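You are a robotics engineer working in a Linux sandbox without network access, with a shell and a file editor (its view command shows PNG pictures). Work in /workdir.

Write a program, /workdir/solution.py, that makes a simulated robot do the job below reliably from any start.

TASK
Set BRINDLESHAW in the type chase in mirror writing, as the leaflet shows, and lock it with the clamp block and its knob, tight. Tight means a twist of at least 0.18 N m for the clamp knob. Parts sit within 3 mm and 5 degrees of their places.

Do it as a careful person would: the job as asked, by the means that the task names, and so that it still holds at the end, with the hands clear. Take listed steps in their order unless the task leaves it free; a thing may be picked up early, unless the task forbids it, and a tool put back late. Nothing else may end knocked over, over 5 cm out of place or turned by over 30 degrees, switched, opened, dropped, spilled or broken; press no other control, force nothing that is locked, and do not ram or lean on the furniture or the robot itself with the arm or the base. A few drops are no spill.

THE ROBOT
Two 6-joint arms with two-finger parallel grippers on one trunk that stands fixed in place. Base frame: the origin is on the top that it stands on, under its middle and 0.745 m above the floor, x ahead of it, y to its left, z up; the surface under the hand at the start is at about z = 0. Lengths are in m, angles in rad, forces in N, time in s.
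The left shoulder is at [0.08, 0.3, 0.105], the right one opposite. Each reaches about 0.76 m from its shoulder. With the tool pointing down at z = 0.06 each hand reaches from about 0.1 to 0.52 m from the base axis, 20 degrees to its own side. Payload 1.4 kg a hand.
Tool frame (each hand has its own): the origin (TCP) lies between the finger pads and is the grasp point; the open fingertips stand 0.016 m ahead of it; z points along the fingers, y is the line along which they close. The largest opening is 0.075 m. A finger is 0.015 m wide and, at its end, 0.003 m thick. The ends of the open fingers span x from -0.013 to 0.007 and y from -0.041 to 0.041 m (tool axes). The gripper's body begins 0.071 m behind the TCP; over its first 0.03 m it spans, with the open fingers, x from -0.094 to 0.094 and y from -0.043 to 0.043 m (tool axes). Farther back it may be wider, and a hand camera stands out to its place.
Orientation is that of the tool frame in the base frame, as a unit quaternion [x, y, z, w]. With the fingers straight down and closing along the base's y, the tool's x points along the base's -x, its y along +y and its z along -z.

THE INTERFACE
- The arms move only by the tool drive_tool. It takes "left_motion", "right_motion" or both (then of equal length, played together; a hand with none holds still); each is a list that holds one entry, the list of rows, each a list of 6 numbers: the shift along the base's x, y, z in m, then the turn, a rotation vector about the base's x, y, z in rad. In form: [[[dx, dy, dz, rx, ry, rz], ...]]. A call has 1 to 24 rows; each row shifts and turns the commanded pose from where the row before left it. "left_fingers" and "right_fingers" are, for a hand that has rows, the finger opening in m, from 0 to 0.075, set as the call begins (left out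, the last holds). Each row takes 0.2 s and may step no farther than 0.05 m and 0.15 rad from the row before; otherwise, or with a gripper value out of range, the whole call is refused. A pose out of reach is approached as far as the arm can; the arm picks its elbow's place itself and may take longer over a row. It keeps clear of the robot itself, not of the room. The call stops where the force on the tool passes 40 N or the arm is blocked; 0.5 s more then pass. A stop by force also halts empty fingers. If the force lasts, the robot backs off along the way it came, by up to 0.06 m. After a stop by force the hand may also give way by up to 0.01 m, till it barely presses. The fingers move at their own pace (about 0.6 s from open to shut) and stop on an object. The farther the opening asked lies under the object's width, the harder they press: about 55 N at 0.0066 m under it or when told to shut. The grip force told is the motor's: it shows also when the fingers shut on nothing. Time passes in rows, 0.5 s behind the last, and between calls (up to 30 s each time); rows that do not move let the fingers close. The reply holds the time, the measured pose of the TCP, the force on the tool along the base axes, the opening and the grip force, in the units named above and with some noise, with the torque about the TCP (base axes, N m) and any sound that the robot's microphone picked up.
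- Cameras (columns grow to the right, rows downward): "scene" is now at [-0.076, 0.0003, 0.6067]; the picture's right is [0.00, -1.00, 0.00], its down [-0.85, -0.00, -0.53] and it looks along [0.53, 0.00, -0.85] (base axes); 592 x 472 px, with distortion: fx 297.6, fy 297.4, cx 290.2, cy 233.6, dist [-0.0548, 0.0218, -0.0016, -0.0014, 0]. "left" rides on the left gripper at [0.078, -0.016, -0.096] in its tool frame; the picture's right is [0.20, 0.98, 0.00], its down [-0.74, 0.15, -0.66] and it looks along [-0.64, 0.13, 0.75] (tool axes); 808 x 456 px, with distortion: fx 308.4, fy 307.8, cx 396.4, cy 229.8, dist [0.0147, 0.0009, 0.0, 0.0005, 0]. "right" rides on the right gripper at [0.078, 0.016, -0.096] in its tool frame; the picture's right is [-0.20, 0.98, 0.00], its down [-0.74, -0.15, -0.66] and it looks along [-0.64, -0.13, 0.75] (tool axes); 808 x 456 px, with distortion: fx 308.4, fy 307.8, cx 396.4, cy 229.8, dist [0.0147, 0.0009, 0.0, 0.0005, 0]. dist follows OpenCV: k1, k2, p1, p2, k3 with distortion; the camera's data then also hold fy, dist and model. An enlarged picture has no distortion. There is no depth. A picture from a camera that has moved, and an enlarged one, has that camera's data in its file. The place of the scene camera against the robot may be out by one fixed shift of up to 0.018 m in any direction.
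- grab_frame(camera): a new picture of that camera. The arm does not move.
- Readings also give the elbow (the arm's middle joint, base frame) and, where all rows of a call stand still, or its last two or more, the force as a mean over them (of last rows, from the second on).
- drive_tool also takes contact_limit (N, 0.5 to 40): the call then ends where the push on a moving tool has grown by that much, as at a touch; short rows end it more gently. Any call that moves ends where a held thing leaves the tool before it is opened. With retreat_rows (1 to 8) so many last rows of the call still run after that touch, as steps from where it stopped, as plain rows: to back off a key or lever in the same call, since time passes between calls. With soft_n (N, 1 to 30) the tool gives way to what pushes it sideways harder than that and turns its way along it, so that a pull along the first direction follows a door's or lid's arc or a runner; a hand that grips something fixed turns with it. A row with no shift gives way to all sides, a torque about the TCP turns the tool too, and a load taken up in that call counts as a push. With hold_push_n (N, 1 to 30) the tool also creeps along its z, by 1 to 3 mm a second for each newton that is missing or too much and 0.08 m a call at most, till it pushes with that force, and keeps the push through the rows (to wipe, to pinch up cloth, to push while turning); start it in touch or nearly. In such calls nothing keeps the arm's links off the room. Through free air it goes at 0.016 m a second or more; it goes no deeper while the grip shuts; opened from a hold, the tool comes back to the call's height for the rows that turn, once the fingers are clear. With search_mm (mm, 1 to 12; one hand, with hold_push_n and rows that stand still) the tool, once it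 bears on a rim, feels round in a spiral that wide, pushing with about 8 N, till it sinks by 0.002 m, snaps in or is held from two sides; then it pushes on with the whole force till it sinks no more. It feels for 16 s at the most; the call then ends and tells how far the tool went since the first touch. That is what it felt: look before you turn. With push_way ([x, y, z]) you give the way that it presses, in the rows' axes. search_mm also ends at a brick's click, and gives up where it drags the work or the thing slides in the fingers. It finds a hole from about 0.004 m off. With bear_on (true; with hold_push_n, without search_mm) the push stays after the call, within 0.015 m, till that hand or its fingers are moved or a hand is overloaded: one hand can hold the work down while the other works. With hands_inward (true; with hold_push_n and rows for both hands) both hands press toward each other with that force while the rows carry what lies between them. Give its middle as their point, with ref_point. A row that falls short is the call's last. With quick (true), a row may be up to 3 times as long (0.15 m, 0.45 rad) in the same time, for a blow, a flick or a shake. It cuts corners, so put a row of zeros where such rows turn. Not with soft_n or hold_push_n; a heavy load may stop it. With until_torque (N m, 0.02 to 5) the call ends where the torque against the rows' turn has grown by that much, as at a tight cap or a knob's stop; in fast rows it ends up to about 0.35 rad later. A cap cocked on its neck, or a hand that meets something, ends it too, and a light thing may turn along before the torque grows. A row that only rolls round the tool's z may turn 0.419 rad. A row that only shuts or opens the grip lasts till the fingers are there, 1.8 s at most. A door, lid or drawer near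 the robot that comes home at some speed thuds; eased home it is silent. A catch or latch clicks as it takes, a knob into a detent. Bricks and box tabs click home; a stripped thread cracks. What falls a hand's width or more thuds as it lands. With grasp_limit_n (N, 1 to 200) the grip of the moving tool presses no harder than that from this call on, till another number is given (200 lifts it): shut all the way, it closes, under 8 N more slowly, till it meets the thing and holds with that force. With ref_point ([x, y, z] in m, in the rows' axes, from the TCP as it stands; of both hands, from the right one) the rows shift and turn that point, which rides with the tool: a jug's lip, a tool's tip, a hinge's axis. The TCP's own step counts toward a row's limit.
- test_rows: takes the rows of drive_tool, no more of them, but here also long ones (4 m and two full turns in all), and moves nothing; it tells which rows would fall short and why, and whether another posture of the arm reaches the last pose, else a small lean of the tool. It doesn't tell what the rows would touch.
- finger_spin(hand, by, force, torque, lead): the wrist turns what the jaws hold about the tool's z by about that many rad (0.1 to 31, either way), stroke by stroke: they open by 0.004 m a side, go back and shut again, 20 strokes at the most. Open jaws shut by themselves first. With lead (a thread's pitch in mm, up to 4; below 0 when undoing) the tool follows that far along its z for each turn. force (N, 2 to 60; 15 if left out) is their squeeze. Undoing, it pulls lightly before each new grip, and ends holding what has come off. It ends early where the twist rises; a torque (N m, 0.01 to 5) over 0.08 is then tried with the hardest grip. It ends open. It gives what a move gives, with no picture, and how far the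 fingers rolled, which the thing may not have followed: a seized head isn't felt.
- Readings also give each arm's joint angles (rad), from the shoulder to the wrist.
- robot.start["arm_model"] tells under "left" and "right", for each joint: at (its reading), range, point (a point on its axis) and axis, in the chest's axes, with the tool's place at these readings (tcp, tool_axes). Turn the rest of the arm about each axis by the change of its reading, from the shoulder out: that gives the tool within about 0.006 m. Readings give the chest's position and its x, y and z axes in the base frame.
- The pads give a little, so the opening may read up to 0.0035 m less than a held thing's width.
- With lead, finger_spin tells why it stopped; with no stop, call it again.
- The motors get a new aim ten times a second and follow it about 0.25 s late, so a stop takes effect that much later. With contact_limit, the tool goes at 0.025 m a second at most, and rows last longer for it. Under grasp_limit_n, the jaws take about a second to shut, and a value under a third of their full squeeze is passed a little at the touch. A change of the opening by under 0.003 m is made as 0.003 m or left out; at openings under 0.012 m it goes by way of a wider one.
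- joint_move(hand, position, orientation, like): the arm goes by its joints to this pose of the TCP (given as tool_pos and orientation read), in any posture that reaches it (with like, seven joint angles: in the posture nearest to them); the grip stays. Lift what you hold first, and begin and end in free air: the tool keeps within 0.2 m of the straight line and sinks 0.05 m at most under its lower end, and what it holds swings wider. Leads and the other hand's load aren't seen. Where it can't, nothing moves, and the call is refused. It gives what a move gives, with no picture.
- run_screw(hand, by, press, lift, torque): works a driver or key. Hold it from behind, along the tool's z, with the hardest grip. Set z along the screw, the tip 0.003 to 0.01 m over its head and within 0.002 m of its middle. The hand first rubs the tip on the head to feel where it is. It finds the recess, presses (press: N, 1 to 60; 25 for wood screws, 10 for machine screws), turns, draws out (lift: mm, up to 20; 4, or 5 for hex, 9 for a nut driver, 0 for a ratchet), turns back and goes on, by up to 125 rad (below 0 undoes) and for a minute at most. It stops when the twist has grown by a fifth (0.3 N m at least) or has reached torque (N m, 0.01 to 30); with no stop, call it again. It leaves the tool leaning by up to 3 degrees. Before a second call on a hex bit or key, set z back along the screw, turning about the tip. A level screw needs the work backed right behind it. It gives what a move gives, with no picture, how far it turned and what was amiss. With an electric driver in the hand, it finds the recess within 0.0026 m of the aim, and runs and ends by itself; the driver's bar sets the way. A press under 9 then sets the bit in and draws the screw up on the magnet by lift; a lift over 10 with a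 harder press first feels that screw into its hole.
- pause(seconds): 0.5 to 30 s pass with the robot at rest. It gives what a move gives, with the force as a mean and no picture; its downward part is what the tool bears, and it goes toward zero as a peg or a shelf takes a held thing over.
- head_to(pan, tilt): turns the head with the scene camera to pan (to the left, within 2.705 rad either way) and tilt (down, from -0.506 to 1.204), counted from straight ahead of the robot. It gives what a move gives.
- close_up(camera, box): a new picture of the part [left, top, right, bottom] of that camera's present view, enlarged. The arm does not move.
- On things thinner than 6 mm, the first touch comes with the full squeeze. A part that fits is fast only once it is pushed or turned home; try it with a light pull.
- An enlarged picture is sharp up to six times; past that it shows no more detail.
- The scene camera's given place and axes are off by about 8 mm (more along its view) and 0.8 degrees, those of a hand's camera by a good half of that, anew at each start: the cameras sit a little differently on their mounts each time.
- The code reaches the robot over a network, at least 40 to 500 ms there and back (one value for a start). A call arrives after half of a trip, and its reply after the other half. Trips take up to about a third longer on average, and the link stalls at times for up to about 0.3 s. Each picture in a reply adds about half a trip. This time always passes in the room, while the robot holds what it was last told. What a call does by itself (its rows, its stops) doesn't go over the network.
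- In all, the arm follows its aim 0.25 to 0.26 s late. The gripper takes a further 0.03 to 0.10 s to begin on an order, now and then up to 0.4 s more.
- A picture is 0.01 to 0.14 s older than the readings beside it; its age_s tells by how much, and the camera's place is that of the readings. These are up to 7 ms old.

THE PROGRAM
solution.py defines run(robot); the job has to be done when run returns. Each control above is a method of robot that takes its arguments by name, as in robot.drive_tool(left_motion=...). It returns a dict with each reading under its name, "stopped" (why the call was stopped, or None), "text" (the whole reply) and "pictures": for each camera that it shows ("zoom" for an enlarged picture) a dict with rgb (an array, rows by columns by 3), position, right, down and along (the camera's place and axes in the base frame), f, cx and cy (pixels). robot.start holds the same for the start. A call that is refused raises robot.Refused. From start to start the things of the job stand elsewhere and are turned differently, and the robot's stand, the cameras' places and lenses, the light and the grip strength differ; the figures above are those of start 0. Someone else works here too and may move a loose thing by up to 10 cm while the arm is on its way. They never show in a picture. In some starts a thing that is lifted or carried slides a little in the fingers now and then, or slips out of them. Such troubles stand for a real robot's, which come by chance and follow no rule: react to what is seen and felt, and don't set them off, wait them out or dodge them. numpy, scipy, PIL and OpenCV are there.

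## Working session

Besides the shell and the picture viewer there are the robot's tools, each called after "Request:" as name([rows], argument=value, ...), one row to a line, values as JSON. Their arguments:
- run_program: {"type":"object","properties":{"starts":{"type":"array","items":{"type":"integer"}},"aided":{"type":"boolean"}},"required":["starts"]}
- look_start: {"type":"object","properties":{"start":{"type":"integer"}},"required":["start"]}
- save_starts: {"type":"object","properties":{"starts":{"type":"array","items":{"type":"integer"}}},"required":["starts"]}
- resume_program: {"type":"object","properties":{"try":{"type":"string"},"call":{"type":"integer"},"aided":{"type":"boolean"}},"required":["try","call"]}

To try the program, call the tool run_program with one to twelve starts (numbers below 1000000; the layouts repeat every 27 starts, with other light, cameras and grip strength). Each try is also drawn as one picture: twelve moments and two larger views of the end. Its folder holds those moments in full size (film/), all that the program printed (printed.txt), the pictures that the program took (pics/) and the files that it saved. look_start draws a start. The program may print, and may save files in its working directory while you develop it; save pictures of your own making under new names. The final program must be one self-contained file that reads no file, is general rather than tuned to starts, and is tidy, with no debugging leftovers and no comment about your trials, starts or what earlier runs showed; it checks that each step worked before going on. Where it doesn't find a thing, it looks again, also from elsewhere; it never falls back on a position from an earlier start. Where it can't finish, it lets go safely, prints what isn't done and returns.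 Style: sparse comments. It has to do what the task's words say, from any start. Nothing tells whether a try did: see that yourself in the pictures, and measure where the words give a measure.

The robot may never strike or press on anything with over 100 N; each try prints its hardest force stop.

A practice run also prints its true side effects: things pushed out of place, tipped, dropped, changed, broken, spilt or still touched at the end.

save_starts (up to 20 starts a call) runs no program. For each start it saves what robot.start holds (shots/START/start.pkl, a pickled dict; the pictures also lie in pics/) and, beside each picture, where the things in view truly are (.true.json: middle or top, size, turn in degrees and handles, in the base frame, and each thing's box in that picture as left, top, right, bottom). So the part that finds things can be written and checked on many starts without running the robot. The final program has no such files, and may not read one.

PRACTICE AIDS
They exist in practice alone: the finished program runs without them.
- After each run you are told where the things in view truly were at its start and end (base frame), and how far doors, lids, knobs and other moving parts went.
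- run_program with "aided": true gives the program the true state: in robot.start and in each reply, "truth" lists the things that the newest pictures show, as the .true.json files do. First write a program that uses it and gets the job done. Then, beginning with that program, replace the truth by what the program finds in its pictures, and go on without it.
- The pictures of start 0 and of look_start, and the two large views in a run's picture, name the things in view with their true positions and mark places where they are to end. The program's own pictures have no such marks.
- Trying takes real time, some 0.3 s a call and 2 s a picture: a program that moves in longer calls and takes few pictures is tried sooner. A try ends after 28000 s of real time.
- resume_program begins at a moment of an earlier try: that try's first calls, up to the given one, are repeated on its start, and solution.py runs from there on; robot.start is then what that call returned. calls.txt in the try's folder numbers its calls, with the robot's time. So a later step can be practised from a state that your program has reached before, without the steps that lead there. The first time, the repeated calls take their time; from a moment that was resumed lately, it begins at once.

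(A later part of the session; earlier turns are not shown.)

Request:
run_program(starts=[0,3], aided=true)

```text
start 0: the program ran to its end; ended at 655 s after 361 calls; force stops 0; side effects: ty knob is still touched; picture: runs/012_start0/film.png
truly, at the start (base frame, m): type chase middle [0.193, 0.12, 0.02], turned -75.0 degrees; letter b type middle [0.209, -0.255, 0.016], turned -101.0 degrees; letter r type middle [0.389, 0.195, 0.016], turned -91.0 degrees; letter i type middle [0.336, 0.271, 0.016], turned -91.0 degrees; letter n type middle [0.219, -0.206, 0.016], turned -101.0 degrees; letter d type middle [0.272, -0.217, 0.016], turned -101.0 degrees; letter l type middle [0.262, -0.266, 0.016], turned -101.0 degrees; letter e type middle [0.391, 0.345, 0.016], turned -91.0 degrees; letter s type middle [0.282, -0.168, 0.016], turned -101.0 degrees; letter h type middle [0.39, 0.245, 0.016], turned -91.0 degrees; letter a type middle [0.337, 0.321, 0.016], turned -91.0 degrees; letter w type middle [0.336, 0.221, 0.016], turned -91.0 degrees; clamp block middle [0.419, -0.031, 0.011], turned 20.0 degrees; clamp knob middle [0.241, -0.074, 0.009], turned 82.0 degrees; letter t type middle [0.391, 0.295, 0.016], turned -91.0 degrees; left type tray middle [0.363, 0.27, 0.006], turned -91.0 degrees
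truly, at the end (base frame, m): type chase middle [0.193, 0.12, 0.02], turned -75.0 degrees; letter b type middle [0.22, 0.018, 0.024], turned -75.0 degrees; letter r type middle [0.216, 0.031, 0.024], turned -76.0 degrees; letter i type middle [0.214, 0.043, 0.024], turned -76.0 degrees; letter n type middle [0.219, -0.206, 0.016], turned -101.0 degrees; letter d type middle [0.272, -0.217, 0.016], turned -101.0 degrees; letter l type middle [0.262, -0.266, 0.016], turned -101.0 degrees; letter e type middle [0.391, 0.345, 0.016], turned -91.0 degrees; letter s type middle [0.282, -0.168, 0.016], turned -101.0 degrees; letter h type middle [0.39, 0.245, 0.016], turned -91.0 degrees; letter a type middle [0.337, 0.321, 0.016], turned -91.0 degrees; letter w type middle [0.336, 0.221, 0.016], turned -91.0 degrees; clamp block middle [0.173, 0.2, 0.023], turned -75.0 degrees; clamp knob middle [0.191, 0.445, 0.156], turned -54.0 degrees; letter c type middle [0.252, -0.315, 0.016], turned -101.0 degrees; right type tray middle [0.24, -0.236, 0.006], turned -101.0 degrees
block: out of the right arm's reach
knob: no place to put knob down
knob: no place to put knob down
knob: no place to put knob down
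knob: no place to put knob down
knob: no place to put knob down
knob: no place to put knob down
knob: no place to put knob down
knob: no place to put knob down
Not done: knob
real seconds 640 cpu 54 calls 361

start 3: the program ran to its end; ended at 332 s after 233 calls; force stops 0; side effects: none; picture: runs/012_start3/film.png
truly, at the start (base frame, m): type chase middle [0.226, -0.002, 0.02], turned 34.0 degrees; letter b type middle [0.263, -0.308, 0.016], turned -82.0 degrees; letter r type middle [0.408, 0.223, 0.016], turned -91.0 degrees; letter i type middle [0.355, 0.299, 0.016], turned -91.0 degrees; letter n type middle [0.256, -0.259, 0.016], turned -82.0 degrees; letter d type middle [0.31, -0.251, 0.016], turned -82.0 degrees; letter l type middle [0.317, -0.301, 0.016], turned -82.0 degrees; letter e type middle [0.411, 0.373, 0.016], turned -91.0 degrees; letter s type middle [0.303, -0.202, 0.016], turned -82.0 degrees; letter h type middle [0.409, 0.273, 0.016], turned -91.0 degrees; letter a type middle [0.356, 0.349, 0.016], turned -91.0 degrees; letter w type middle [0.355, 0.249, 0.016], turned -91.0 degrees; clamp block middle [0.413, -0.1, 0.011], turned -58.0 degrees; clamp knob middle [-0.005, -0.146, 0.009], turned 95.0 degrees; letter t type middle [0.41, 0.323, 0.016], turned -91.0 degrees; left type tray middle [0.382, 0.299, 0.006], turned -91.0 degrees
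truly, at the end (base frame, m): type chase middle [0.226, -0.002, 0.02], turned 34.0 degrees; letter b type middle [0.313, 0.058, 0.024], turned 34.0 degrees; letter r type middle [0.302, 0.05, 0.024], turned 34.0 degrees; letter i type middle [0.292, 0.043, 0.024], turned 34.0 degrees; letter n type middle [0.256, -0.259, 0.016], turned -82.0 degrees; letter d type middle [0.31, -0.251, 0.016], turned -82.0 degrees; letter l type middle [0.317, -0.301, 0.016], turned -82.0 degrees; letter e type middle [0.411, 0.373, 0.016], turned -91.0 degrees; letter s type middle [0.303, -0.202, 0.016], turned -82.0 degrees; letter h type middle [0.409, 0.273, 0.016], turned -91.0 degrees; letter a type middle [0.356, 0.349, 0.016], turned -91.0 degrees; letter w type middle [0.355, 0.249, 0.016], turned -91.0 degrees; clamp block middle [0.159, -0.047, 0.023], turned 34.0 degrees; clamp knob middle [-0.005, -0.146, 0.009], turned 95.0 degrees; letter c type middle [0.324, -0.35, 0.016], turned -82.0 degrees; right type tray middle [0.287, -0.28, 0.006], turned -82.0 degrees
knob: no free way for the right arm
knob: no free way for the right arm
knob: no free way for the right arm
knob: no free way for the right arm
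knob: no free way for the right arm
knob: no free way for the right arm
knob: no free way for the right arm
knob: no free way for the right arm
Not done: knob
real seconds 379 cpu 52 calls 233
```

```bash
cd /workdir; ls; wc -l src/*.py; ls runs | tail -8
```

```text
an1.pkl
an1.py
an10.py
an11.py
an12.py
an13.py
an14.py
an15.py
an16.py
an17.py
an18.py
an2.py
an3.py
an4.py
an5.py
an6.py
an7.py
an8.py
an9.py
build.sh
calib0.py
calib1.py
calib2.py
calib3.py
calib4.py
calib5.py
calib6.py
calib7.py
calib8.py
cards.pkl
dev.py
devutil.py
feas.py
lay.py
mont.py
pics
plot.py
runs
shots
solution.py
src
src_old
start0
t1.py
v
    88 src/devlog.py
    21 src/e1.py
    61 src/e2.py
    29 src/e3.py
    32 src/e4.py
   182 src/e5.py
    34 src/e6.py
    48 src/e7.py
    34 src/e8.py
    60 src/exparm.py
   128 src/find.py
   370 src/job.py
    72 src/kin.py
   204 src/models.py
     2 src/parts.py
   179 src/plan.py
   176 src/sight.py
    72 src/solids.py
   139 src/track.py
    56 src/view.py
   264 src/world.py
  2251 total
010_start36
010_start38
010_start39
011_start18
011_start29
011_start33
012_start0
012_start3
```

```bash
cd /workdir; cat src/job.py
```

```text
WORD = "BRINDLESHAW"
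SLIDE = 8 * MM


def place_of(name):
    """Where a part belongs, in the frame of the chase."""
    if name == "block":
        return pose((STUD_X - HOLE_X, 0, FLOOR))
    if name == "knob":
        return pose((STUD_X, 0, FLOOR + BLOCK[2]))
    k = WORD.index(name)
    play = (0.7 + 0.1 * k) * MM
    return pose((CHANNEL_END - play - sum(WIDTH[c] for c in WORD[:k]) - WIDTH[name] / 2, 0, FLOOR))


class Job(Planner):
    def go(self, arm, q, fingers=None):
        steps = self.route(arm, q)
        arm.move(steps[:-1] + [q + arm.lead(q - arm.q)] * 2, fingers=fingers)

    def travel(self, arm, t, fingers=None):
        self.park(self.other(arm))
        self.go(arm, arm.joints(t), fingers)

    def park(self, arm):
        q = self.rest(arm)
        if np.abs(q - arm.q).max() > 0.1:
            self.go(arm, q)

    def viewpoints(self):
        """Moves the head and the arms from one place to look from to the next."""
        for pan in (0, 0.8, -0.8):
            self.head.turn(pan)
            yield self.head
        for headings in ((0.9, 0.1, -0.7), (1.7, -1.4)):
            for arm in self.arms:
                self.park(arm)
            for pan in (-0.8, 0, 0.8, 1.7, -1.7):
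                self.head.turn(pan)
                yield self.head
            for arm in self.arms:
                for heading in headings:
                    try:
                        self.park(self.other(arm))
                        q = arm.joints(perch(arm.name, heading))
                        if self.clearance(arm, q, arm.opening, self.fixtures()) > 0.02:
                            self.go(arm, q)
                            yield arm
                    except Trouble:
                        continue
                    self.head.turn(SIDE[arm.name] * 0.8)
                    yield self.head

    def search(self, *names):
        known = self.world.things
        if set(names) <= set(known()):
            return
        for camera in self.viewpoints():
            self.scan(camera, {*WIDTH, *SPOTTERS, "card"} - set(known()) - set(self.row) - {a.holds for a in self.arms})
            if set(names) <= set(known()):
                return
        raise Trouble("not found: " + ", ".join(set(names) - set(known())))

    def survey(self):
        w, everything = self.world, {*WIDTH, *SPOTTERS, "card"}
        for arm in self.arms:
            arm.calibrate()
        for pan in (0, 0.8, -0.8, -1.7, -2.6, 1.7, 2.6):
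            if abs(pan) < 1 or "card" not in w:
                self.head.turn(pan)
                self.scan(self.head, everything - set(w.things()) | {"card"})
        for arm in self.arms:
            self.park(arm)
        for arm in self.arms:
            for heading in (0.9, 0.1, -0.7):
                q = arm.joints(perch(arm.name, heading))
                if self.clearance(arm, q, arm.opening, self.fixtures()) > 0.03:
                    self.go(arm, q)
                    if not arm.calibrated:
                        arm.calibrate()
                    self.scan(arm, everything - {"card"})
            self.park(arm)
        for pan in (-0.8, 0, 0.8):
            self.head.turn(pan)
            self.scan(self.head, everything - set(w.things()) | {"card", "chase"})
            self.map_clutter(self.look(self.head))

    def map_clutter(self, view):
        g = Ground(view, 0.008, 0.015)
        warm = g.tint((1, 0, -1))
        for i, j in np.argwhere(g.seen & (warm > g.usual(warm) + 0.09)):
            xy = g.low + g.step * np.array([j, i])
            if min(apart(pose((*xy, 0)), t) for t in self.world.things().values()) < 0.12:
                self.clutter.append((xy, 0.012))

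    def spot_again(self, arm, name):
        """Looks at a thing from close by; if it is not there, searches for it."""
        w = self.world
        at = apply(w[name], (0, 0, 0.015))
        if name == "chase":
            views = [self.look(arm, apply(arm.tool, (0, 0, 0.03)), 0.05), self.look(arm)]
            seen = self.follow(name, views)
        elif name in WIDTH:
            seen = name in self.read_letters(self.look(arm, at, 0.045), at, 0.04, set(WIDTH))
        else:
            seen = self.follow(name, [self.look(arm, at, 0.045)])
        if not seen and name not in self.scan(arm, {name}):
            w.forget(name)
            raise Trouble(f"{name} is not where it was")

    def goal(self, name):
        return self.world["chase"] @ place_of(name)

    def choose(self, name):
        """The arm and the grip with which to take a part up."""
        here, goal = self.world[name], self.goal(name)
        if name == "knob":
            ways = [(cost + effort, arm, g) for cost, arm, g in self.ways_to_hold(name, here, True)
                    for effort in [self.spinning(arm)[0]] if effort is not None]
        else:
            onward = self.ways_to_hold(name, goal, True)
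            ways = [(cost + effort, arm, g) for cost, arm, g in onward
                    for effort in [self.effort(arm, here, g, self.surroundings(arm), 0.04)] if effort is not None]
        ways = sorted(((cost + self.crowding(arm, name, g), arm, g) for cost, arm, g in ways), key=lambda way: way[0])
        if ways and ways[0][0] < 2.5:
            note("direct", name, ways[0][1].name, round(ways[0][0], 2), rotvec(ways[0][2]))
            return ways[0][1:]
        firsts = sorted(((cost + self.crowding(arm, name, g), arm, g)
                         for cost, arm, g in self.ways_to_hold(name, here, False)), key=lambda way: way[0])
        for cost, arm, g in firsts[:6]:
            relay = self.relay_for(name, arm, g)
            if relay and not (ways and ways[0][0] < cost + relay[0] + 1):
                note("relay", name, arm.name, round(cost, 2), rotvec(g), round(relay[0], 2), relay[1][:2, 3] * 1e3)
                return arm, g
        if ways or firsts:
            return (ways or firsts)[0][1:]
        raise Trouble(f"no arm can take {name}")

    def spinning(self, arm):
        """The cost and the pose of the knob from which an arm can turn it on the stud."""
        solids, g = self.surroundings(arm), grasp("knob", 0, 0, True)
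        poses = [self.goal("knob") @ pose(r=(0, 0, k * math.pi / 12)) for k in range(24)]
        efforts = [self.effort(arm, t, g, solids, 0.04) for t in poses]
        spans = [[efforts[(k + j) % 24] for j in range(-3, 4)] for k in range(24)]
        return min(((max(span) + 0.1 * abs(arm.joints(t @ g)[5]), t) for span, t in zip(spans, poses) if None not in span),
                   key=lambda way: way[0], default=(None, None))

    def relay_for(self, name, arm, g):
        goal = self.goal(name)
        if name == "knob":
            onward = [(cost, taker, h) for taker in self.arms for cost in [self.spinning(taker)[0]] if cost is not None
                      for h, _ in grips(name, True)[::3]]
        else:
            onward = self.ways_to_hold(name, goal, True)[:4]
        return self.relay(name, arm, g, onward, goal[:2, 3]) if onward else None

    def pick(self, name):
        w = self.world
        self.search(name, "chase")
        arm, g = self.choose(name)
        width, planned = width_in(name, g), w[name]
        self.travel(arm, carried(planned) @ g, fingers=width + 0.024)
        self.spot_again(arm, name)
        if name == "knob":
            g = pose(r=(0, 0, yaw_of(planned) - yaw_of(w[name]))) @ g
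        if apart(planned, w[name]) > 0.03 or self.effort(arm, w[name], g, self.surroundings(arm), 0.04) is None:
            raise Trouble(f"{name} lies elsewhere")
        above = size_of(name)[2] + 0.005 - finger_reach(g, 0)[0]
        for _ in range(3):
            arm.settle(lift(above) @ w[name] @ g, tries=2)
            wanted = w[name] @ g
            if not self.follow(name, [self.look(arm, apply(w[name], (0, 0, 0.015)), 0.03)]):
                raise Trouble(f"{name} is not under the hand")
            if name == "knob":
                g = pose(r=(0, 0, yaw_of(wanted) - yaw_of(w[name] @ g))) @ g
            if np.linalg.norm(difference(lift(above) @ w[name] @ g, arm.tool, np.zeros(3))[:2]) < 0.9 * MM:
                break
        arm.line(w[name] @ g)
        note("at grasp", difference(w[name] @ g, arm.tool, np.zeros(3)) * U)
        arm.grip(max(width - 0.008, 0), 5)
        note("gripped", arm.opening, arm.squeeze)
        if abs(arm.opening - width) > 0.004 or arm.squeeze < 15:
            raise Trouble(f"{name} is not between the fingers")
        arm.holds, arm.in_hand = name, inv(arm.tool) @ w[name]
        arm.in_hand[1, 3] -= apply(arm.in_hand, (0, 0, 0.015))[1]
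        arm.line(lift(CARRY - w[name][2, 3]) @ arm.tool, 0.012)
        w.forget(name)
        self.check_held(arm)
        return arm

    def check_held(self, arm, view=None):
        view = view or self.look(arm, apply(arm.tool @ arm.in_hand, (0, 0, 0.012)), 0.03 + 0.02 * (arm.holds == "block"))
        if not self.sight_held(arm, view):
            raise Trouble(f"{arm.holds} is not seen in the hand")

    def release(self, arm):
        name, t = arm.holds, arm.tool @ arm.in_hand
        arm.grip(arm.opening + 0.01)
        arm.holds = None
        arm.line(lift(CARRY - t[2, 3] + 0.004) @ arm.tool, 0.01)
        return name, t

    def set_down(self, arm):
        """Puts the held part on a free place, from where it can be taken another way."""
        w, name = self.world, arm.holds
        for _ in range(4):
            relay = self.relay_for(name, arm, inv(arm.in_hand))
            if not relay:
                raise Trouble(f"no place to put {name} down")
            t = relay[1]
            self.travel(arm, carried(t) @ inv(arm.in_hand))
            view = self.look(arm, t[:3, 3], 0.06)
            if max(self.wood_around(view, t, radius) for radius in (0.012, 0.025, 0.035)) < 0.15:
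                break
            self.clutter.append((t[:2, 3], 0.012))
        self.check_held(arm)
        arm.line(lift(0.01) @ t @ inv(arm.in_hand), 0.01)
        arm.line(lift(-0.002) @ t @ inv(arm.in_hand), 0.004)
        _, t = self.release(arm)
        w.put(name, pose((*t[:2, 3], 0), (0, 0, yaw_of(t))), standing(0.003, 0.04))
        self.facing[name] = yaw_of(t)
        self.spot_again(arm, name)

    def held_in_chase(self, arm, whole=True):
        """Looks at the chase and at the held part, and tells how the part lies in the chase."""
        views = [self.look(arm, apply(arm.tool, (0, 0, 0.02)), 0.045)]
        self.check_held(arm, views[0])
        if not self.follow("chase", views + [self.look(arm) for _ in range(whole)]):
            raise Trouble("the chase is not under the hand")
        t = inv(self.world["chase"]) @ arm.tool @ arm.in_hand
        note("IN CHASE", difference(place_of(arm.holds), t, np.zeros(3)) * U, arm.force)
        return t

    def tool_for(self, arm, t):
        return self.world["chase"] @ t @ inv(arm.in_hand)

    def hover(self, arm, t, tolerance):
        """Holds the part still at t in the chase's frame, within the tolerances along x and y."""
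        for _ in range(4):
            arm.settle(self.tool_for(arm, t), min(tolerance), 3)
            miss = difference(t, self.held_in_chase(arm), np.zeros(3))
            if (np.abs(miss[:2]) < tolerance).all() and abs(miss[5]) < 0.02:
                break

    def approach(self, arm, t):
        self.travel(arm, self.tool_for(arm, carried(t)))
        self.spot_again(arm, "chase")
        self.check_held(arm)

    def set_letter(self, arm):
        name = arm.holds
        place = place_of(name)
        back = pose((-SLIDE, 0, 0)) @ place
        self.approach(arm, back)
        for _ in range(4):
            self.hover(arm, lift(0.015) @ back, (2 * MM, 0.7 * MM))
            arm.line(self.tool_for(arm, lift(MM) @ back))
            if self.held_in_chase(arm, False)[2, 3] < FLOOR + 0.004:
                break
            arm.line(lift(0.012) @ arm.tool)
        else:
            raise Trouble(f"{name} does not go into the chase")
        ahead = 0.0
        for attempt in range(4):
            if attempt:
                arm.line(self.tool_for(arm, lift(MM) @ back), 0.004)
            arm.line(self.tool_for(arm, pose((ahead, 0, 0.5 * MM)) @ place), 0.003)
            short = place[0, 3] - self.held_in_chase(arm)[0, 3]
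            if abs(short) < 0.6 * MM:
                break
            ahead += 0.8 * short
        self.leave_in_chase(arm)

    def leave_in_chase(self, arm):
        w = self.world
        name, t = self.release(arm)
        x = (inv(w["chase"]) @ t)[0, 3]
        self.row[name] = pose((x, 0, FLOOR))
        views = [self.look(arm, apply(t, (0, 0, 0.02)), 0.04), self.look(arm)]
        self.follow("chase", views)
        fit = self.fit(views[:1], name, w["chase"] @ self.row[name], np.diag([MM, MM / 2, MM / 2, 0.01, 0.01, 0.02]) ** 2)
        miss = difference(w["chase"] @ place_of(name), fit.pose, np.zeros(3))
        note("SET", name, round(fit.support, 2), fit.count, miss * U)
        self.row[name] = pose((place_of(name)[0, 3] + miss[0], 0, FLOOR))

    def set_block(self, arm):
        place = place_of("block")
        self.approach(arm, place)
        for _ in range(5):
            self.hover(arm, lift(STUD_TOP - FLOOR + 0.003) @ place, (0.5 * MM, 0.5 * MM))
            arm.line(self.tool_for(arm, lift(STUD_TOP - FLOOR - 0.008) @ place), 0.003)
            if self.held_in_chase(arm, False)[2, 3] < STUD_TOP - 0.004:
                break
            arm.line(lift(0.008) @ arm.tool)
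        else:
            raise Trouble("the block does not go over the stud")
        arm.line(self.tool_for(arm, lift(-MM) @ place), 0.004)
        self.held_in_chase(arm, False)
        self.leave_in_chase(arm)

    def set_knob(self, arm):
        g = grasp("knob", 0, 0, True)
        t = inv(self.world["chase"]) @ self.spinning(arm)[1]
        turn = pose(r=(0, 0, yaw_of(g @ arm.in_hand)))
        self.approach(arm, t @ turn)
        turn = pose(r=(0, 0, yaw_of(g @ arm.in_hand)))
        self.hover(arm, lift(STUD_TOP - t[2, 3] + 0.003) @ t @ turn, (0.5 * MM, 0.5 * MM))
        arm.line(self.tool_for(arm, lift(STUD_TOP - t[2, 3] - 0.004) @ t @ turn), 0.003)
        self.held_in_chase(arm, False)
        self.tighten(arm)

    def tighten(self, arm):
        for _ in range(3):
            r = self.robot.finger_spin(hand=arm.name, by=20, lead=1.0, torque=0.3)
            note(r["text"][:400])
            arm.read(r)
            arm.aim = arm.q.copy()
            self.look(arm, apply(arm.tool, (0, 0, 0.02)), 0.045)
            note("tool in chase", (inv(self.world["chase"]) @ arm.tool)[:3, 3] * 1e3)
        self.row["knob"] = place_of("knob")
        arm.holds = None
        arm.line(lift(0.04) @ arm.tool, 0.01)

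    def can_set(self, arm):
        name, g = arm.holds, inv(arm.in_hand)
        if name == "knob":
            return abs(g[2, 2]) > 0.99 and self.spinning(arm)[0] is not None
        low, _, front = finger_reach(g, SHOULDER)
        note("grip low, front", round(low * 1e3, 1), round((size_of(name)[0] / 2 - front) * 1e3, 1))
        return (abs(g[1, 1]) > 0.9 and 9.5 * MM < low < 17 * MM and front < size_of(name)[0] / 2 + 0.3 * MM
                and self.effort(arm, self.goal(name), g, self.surroundings(arm), 0.03) is not None)

    def recover(self):
        for arm in self.arms:
            if arm.holds and arm.squeeze < 10:
                self.world.forget(arm.holds)
                arm.holds = None
            if not arm.holds and arm.tool[2, 3] < 0.06:
                arm.grip(max(arm.opening + 0.01, 0.035))
            if arm.tool[2, 3] < 0.075:
                arm.drive(arm.straight(lift(0.082 - arm.tool[2, 3]) @ arm.tool, 0.01))

    def bring(self, name):
        for _ in range(8):
            try:
                arm = next((arm for arm in self.arms if arm.holds), None) or self.pick(name)
                self.search("chase")
                if not self.can_set(arm):
                    self.set_down(arm)
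                    continue
                {"block": self.set_block, "knob": self.set_knob}.get(name, self.set_letter)(arm)
                return True
            except Trouble as trouble:
                note("TROUBLE", str(trouble))
                print(f"{name}: {trouble}")
                self.recover()
        return False


def run(robot):
    job = Job(robot)
    job.survey()
    for name in PARTS:
        if not job.bring(name):
            print("Not done:", name)
            break
    for arm in job.arms:
        job.park(arm)
```

```bash
cd /workdir; cat src/plan.py
```

```text
GRIP_LOW = 11.9 * MM
CARRY = 0.054
FINGER_SIDE = np.vstack([np.linspace(a, b, 25) for a, b in (((7, 0, -8), (7, 0, 16)), ((7, 0, 16), (-5.3, 0, 16)),
                                                             ((-5.3, 0, 16), (-25, 0, -8)))]) * MM
# Turn about the part's z, lean about the closing line, and how little that way of holding is liked.
SETTING_GRIPS = ((0, 0, 0), (0, -0.18, 0.1), (0, 0.2, 0.3), (0, -0.35, 0.3), (math.pi, -0.35, 0.6), (math.pi, -0.2, 1.2))
MOVING_GRIPS = tuple((turn, lean, 0.3 + abs(lean)) for turn in np.arange(4) * math.pi / 2 for lean in (0, -0.35, 0.3))


def finger_reach(t, top):
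    """The fingers' lowest point in a part's frame, and from where to where along x they reach below top."""
    p = apply(t, FINGER_SIDE)
    low = p[p[:, 2] < max(top, p[:, 2].min() + MM)]
    return p[:, 2].min(), low[:, 0].min(), low[:, 0].max()


@lru_cache(None)
def grasp(name, turn, lean, setting):
    """The tool in a part's frame. For setting, the fingers keep clear of the part's neighbour in the row."""
    t = pose(r=rot((0, 0, turn * setting)) @ rot((math.pi, 0, 0)) @ rot((0, lean, 0)))
    low = KNOB_NECK if name == "knob" else GRIP_LOW if setting else 9 * MM
    t[2, 3] = low - finger_reach(t, 0)[0]
    _, back, front = finger_reach(t, min(size_of(name)[2], SHOULDER))
    if name != "knob" or lean:
        t[0, 3] = -(back + front) / 2
    if name != "knob" and setting:
        t[0, 3] = min(t[0, 3], size_of(name)[0] / 2 - front - 1.3 * MM)
    return t if setting else pose(r=(0, 0, turn)) @ t


def grips(name, setting):
    if name == "knob":
        table = [(turn, lean, abs(lean)) for turn in np.arange(12) * math.pi / 6 for lean in (0, -0.35, 0.3)[:1 if setting else 3]]
    else:
        table = SETTING_GRIPS if setting else [g for g in MOVING_GRIPS if name != "block" or abs(math.sin(g[0])) < 0.5]
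    return [(grasp(name, turn, lean, setting), cost) for turn, lean, cost in table]


def width_in(name, g):
    return 2 * KNOB_R if name == "knob" else np.abs(g[:2, 1]) @ size_of(name)[:2]


def carried(t):
    return lift(CARRY - t[2, 3]) @ t


def perch(hand, heading, radius=0.19, z=0.17):
    a = SIDE[hand] * heading
    return pose((0.06 + radius * math.cos(a), 0.3 * SIDE[hand] + radius * math.sin(a), z),
                rot((0, 0, a)) @ rot((0, math.pi, 0)))


class Planner(Sight):
    """Chooses grips, places and ways that the arms can take without touching anything."""
    MARGIN = 0.012

    def other(self, arm):
        return self.arms[arm is self.arms[0]]

    def fixtures(self):
        return MAST + (card_solids(self.world["card"]) if "card" in self.world else [])

    def clearance(self, arm, q, opening, solids):
        own = arm.solids(q, opening)
        return min(distance(points_of(own[1:]), solids), distance(points_of(own[6:]), own[:3]) + 0.004)

    def rest(self, arm):
        """Joints at which an arm is out of the other's way."""
        choices = [arm.joints(perch(arm.name, heading)) for heading in (0.9, 1.3, 0.5, 0.1)]
        return next((q for q in choices if self.clearance(arm, q, 0.04, self.fixtures()) > 0.03), choices[-1])

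    def strain(self, arm, t):
        """How near a tool pose takes an arm to its limits: 0 with room to spare, None beyond them."""
        q = inverse(arm.name, t)
        if q is None:
            return None
        room = min((q - arm.error - Q_LOW).min(), (Q_HIGH - q + arm.error).min(), (q[2] - 0.42) / 2)
        return None if room < 0.06 else max(0.25 - room, 0) * 4

    def effort(self, arm, t, g, solids, opening):
        """The cost of holding a part at t by the grip g and of lifting it from there, or None if it cannot be done."""
        tools = [t @ g, carried(t) @ g]
        strains = [self.strain(arm, tool) for tool in tools]
        if None in strains:
            return None
        room = min(self.clearance(arm, arm.joints(tool), opening, solids) for tool in tools)
        return None if room < self.MARGIN - 0.004 else max(strains) + 40 * max(0.03 - room, 0)

    def surroundings(self, arm):
        other = self.other(arm)
        return self.fixtures() + other.solids(self.rest(other), 0.04)

    def crowding(self, arm, name, g):
        """A cost for open fingers that would come down on or near other things."""
        w = self.world
        fingers = points_of(arm.solids(arm.joints(w[name] @ g), width_in(name, g) + 0.016)[-2:])
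        near = [s for other, t in w.things().items() if other != name for s in solids_of(other, t)]
        return 1000 * max(0.003 - distance(fingers, near), 0)

    def ways_to_hold(self, name, t, setting):
        """(cost, arm, grip) for all that can take a part at t, the cheapest first."""
        found = []
        for arm in self.arms:
            solids = self.surroundings(arm)
            for g, cost in grips(name, setting):
                effort = self.effort(arm, t, g, solids, width_in(name, g) + 0.016)
                if effort is not None:
                    found.append((cost + effort, arm, g))
        return sorted(found, key=lambda way: way[0])

    def spots(self, name, near):
        """Free places on the top, the nearest to a point first."""
        things = self.world.things()
        known = [t[:2, 3] for t in things.values()] + [(0.06, 0.3), (0.06, -0.3)] + [xy for xy, _ in self.clutter]
        hull = cv2.convexHull(np.float32(known))
        solids = [s for other, t in things.items() if other != name for s in solids_of(other, t)]
        solids += MAST + [(pose((0.06, y, 0)), (-0.06, -0.11, 0), (0.06, 0.11, 0.1)) for y in (-0.3, 0.3)]
        grid = np.stack(np.meshgrid(np.arange(-0.1, 0.5, 0.02), np.arange(-0.6, 0.61, 0.02)), -1).reshape(-1, 2)
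        room = 0.03 + size_of(name)[0] / 2
        for xy in grid[np.argsort(np.linalg.norm(grid - near, axis=1))]:
            if (cv2.pointPolygonTest(hull, tuple(map(float, xy)), True) > 0.01
                    and distance(np.array([(*xy, 0.01)]), solids) > room
                    and all(np.linalg.norm(xy - at) > radius + room - 0.012 for at, radius in self.clutter)):
                yield xy

    def relay(self, name, arm, g, onward, near):
        """(cost, pose) of a place where an arm can put a part down for one of the onward ways to take it up."""
        solids = {a: self.surroundings(a) for a in self.arms}
        opening, best = width_in(name, g) + 0.016, None
        for count, xy in enumerate(self.spots(name, near)):
            for yaw in np.arange(12) * math.pi / 6:
                t = pose((*xy, 0), (0, 0, yaw))
                if self.strain(arm, t @ g) is None:
                    continue
                for cost, taker, h in onward:
                    if self.strain(taker, t @ h) is None or best and cost > best[0]:
                        continue
                    efforts = self.effort(arm, t, g, solids[arm], opening), self.effort(taker, t, h, solids[taker], opening)
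                    if None not in efforts:
                        total = cost + sum(efforts) + np.linalg.norm(xy - near)
                        best = min(best or (total, t), (total, t), key=lambda b: b[0])
            if best and (best[0] < onward[0][0] + 0.35 or count > 30):
                break
        return best

    def path(self, arm, a, b):
        """Joint steps from a to b on which the tool does not sag."""
        ends = [forward(arm.name, q + arm.error) for q in (a, b)]
        steps = []
        for s in np.linspace(0, 1, int(np.abs(b - a).max() / 0.07) + 2)[1:]:
            q = a + s * (b - a)
            t = forward(arm.name, q + arm.error)
            level = inverse(arm.name, lift(max(ends[0][2, 3] + s * (ends[1] - ends[0])[2, 3] - t[2, 3], 0)) @ t)
            if level is not None and np.abs(level - arm.error - q).max() < 0.5:
                q = np.clip(level - arm.error, np.minimum(Q_LOW + 0.02, q), np.maximum(Q_HIGH - 0.02, q))
            steps.append(q)
        return steps

    def route(self, arm, goal):
        solids = self.fixtures() + self.other(arm).solids()
        opening = max(arm.opening, 0.045)
        need = min(0.025, *(self.clearance(arm, q, opening, solids) - 0.002 for q in (arm.q, goal)))

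        def drawn_in(q, roll, radius, z):
            return np.r_[q[0], arm.joints(perch(arm.name, 0, radius, z))[1:5], roll]
        ways = [[]]
        for size in ((0.3, 0.09), (0.24, 0.09), (0.18, 0.1), (0.19, 0.17), (0.27, 0.22)):
            a, b = drawn_in(arm.q, arm.q[5], *size), drawn_in(goal, goal[5], *size)
            ways += [[a], [b], [a, b], [a, drawn_in(goal, a[5], *size), b], [a, drawn_in(a, b[5], *size), b],
                     [a, drawn_in(a, 0, *size), drawn_in(b, 0, *size), b]]
        for vias in ways:
            stops = [arm.q, *vias, goal]
            steps = [q for a, b in zip(stops, stops[1:]) for q in self.path(arm, a, b)]
            if all(self.clearance(arm, q, opening, solids) > need for q in steps[::-1]):
                note("route", arm.name, len(vias), len(steps), round(need, 3))
                return steps
        raise Trouble(f"no free way for the {arm.name} arm")
```

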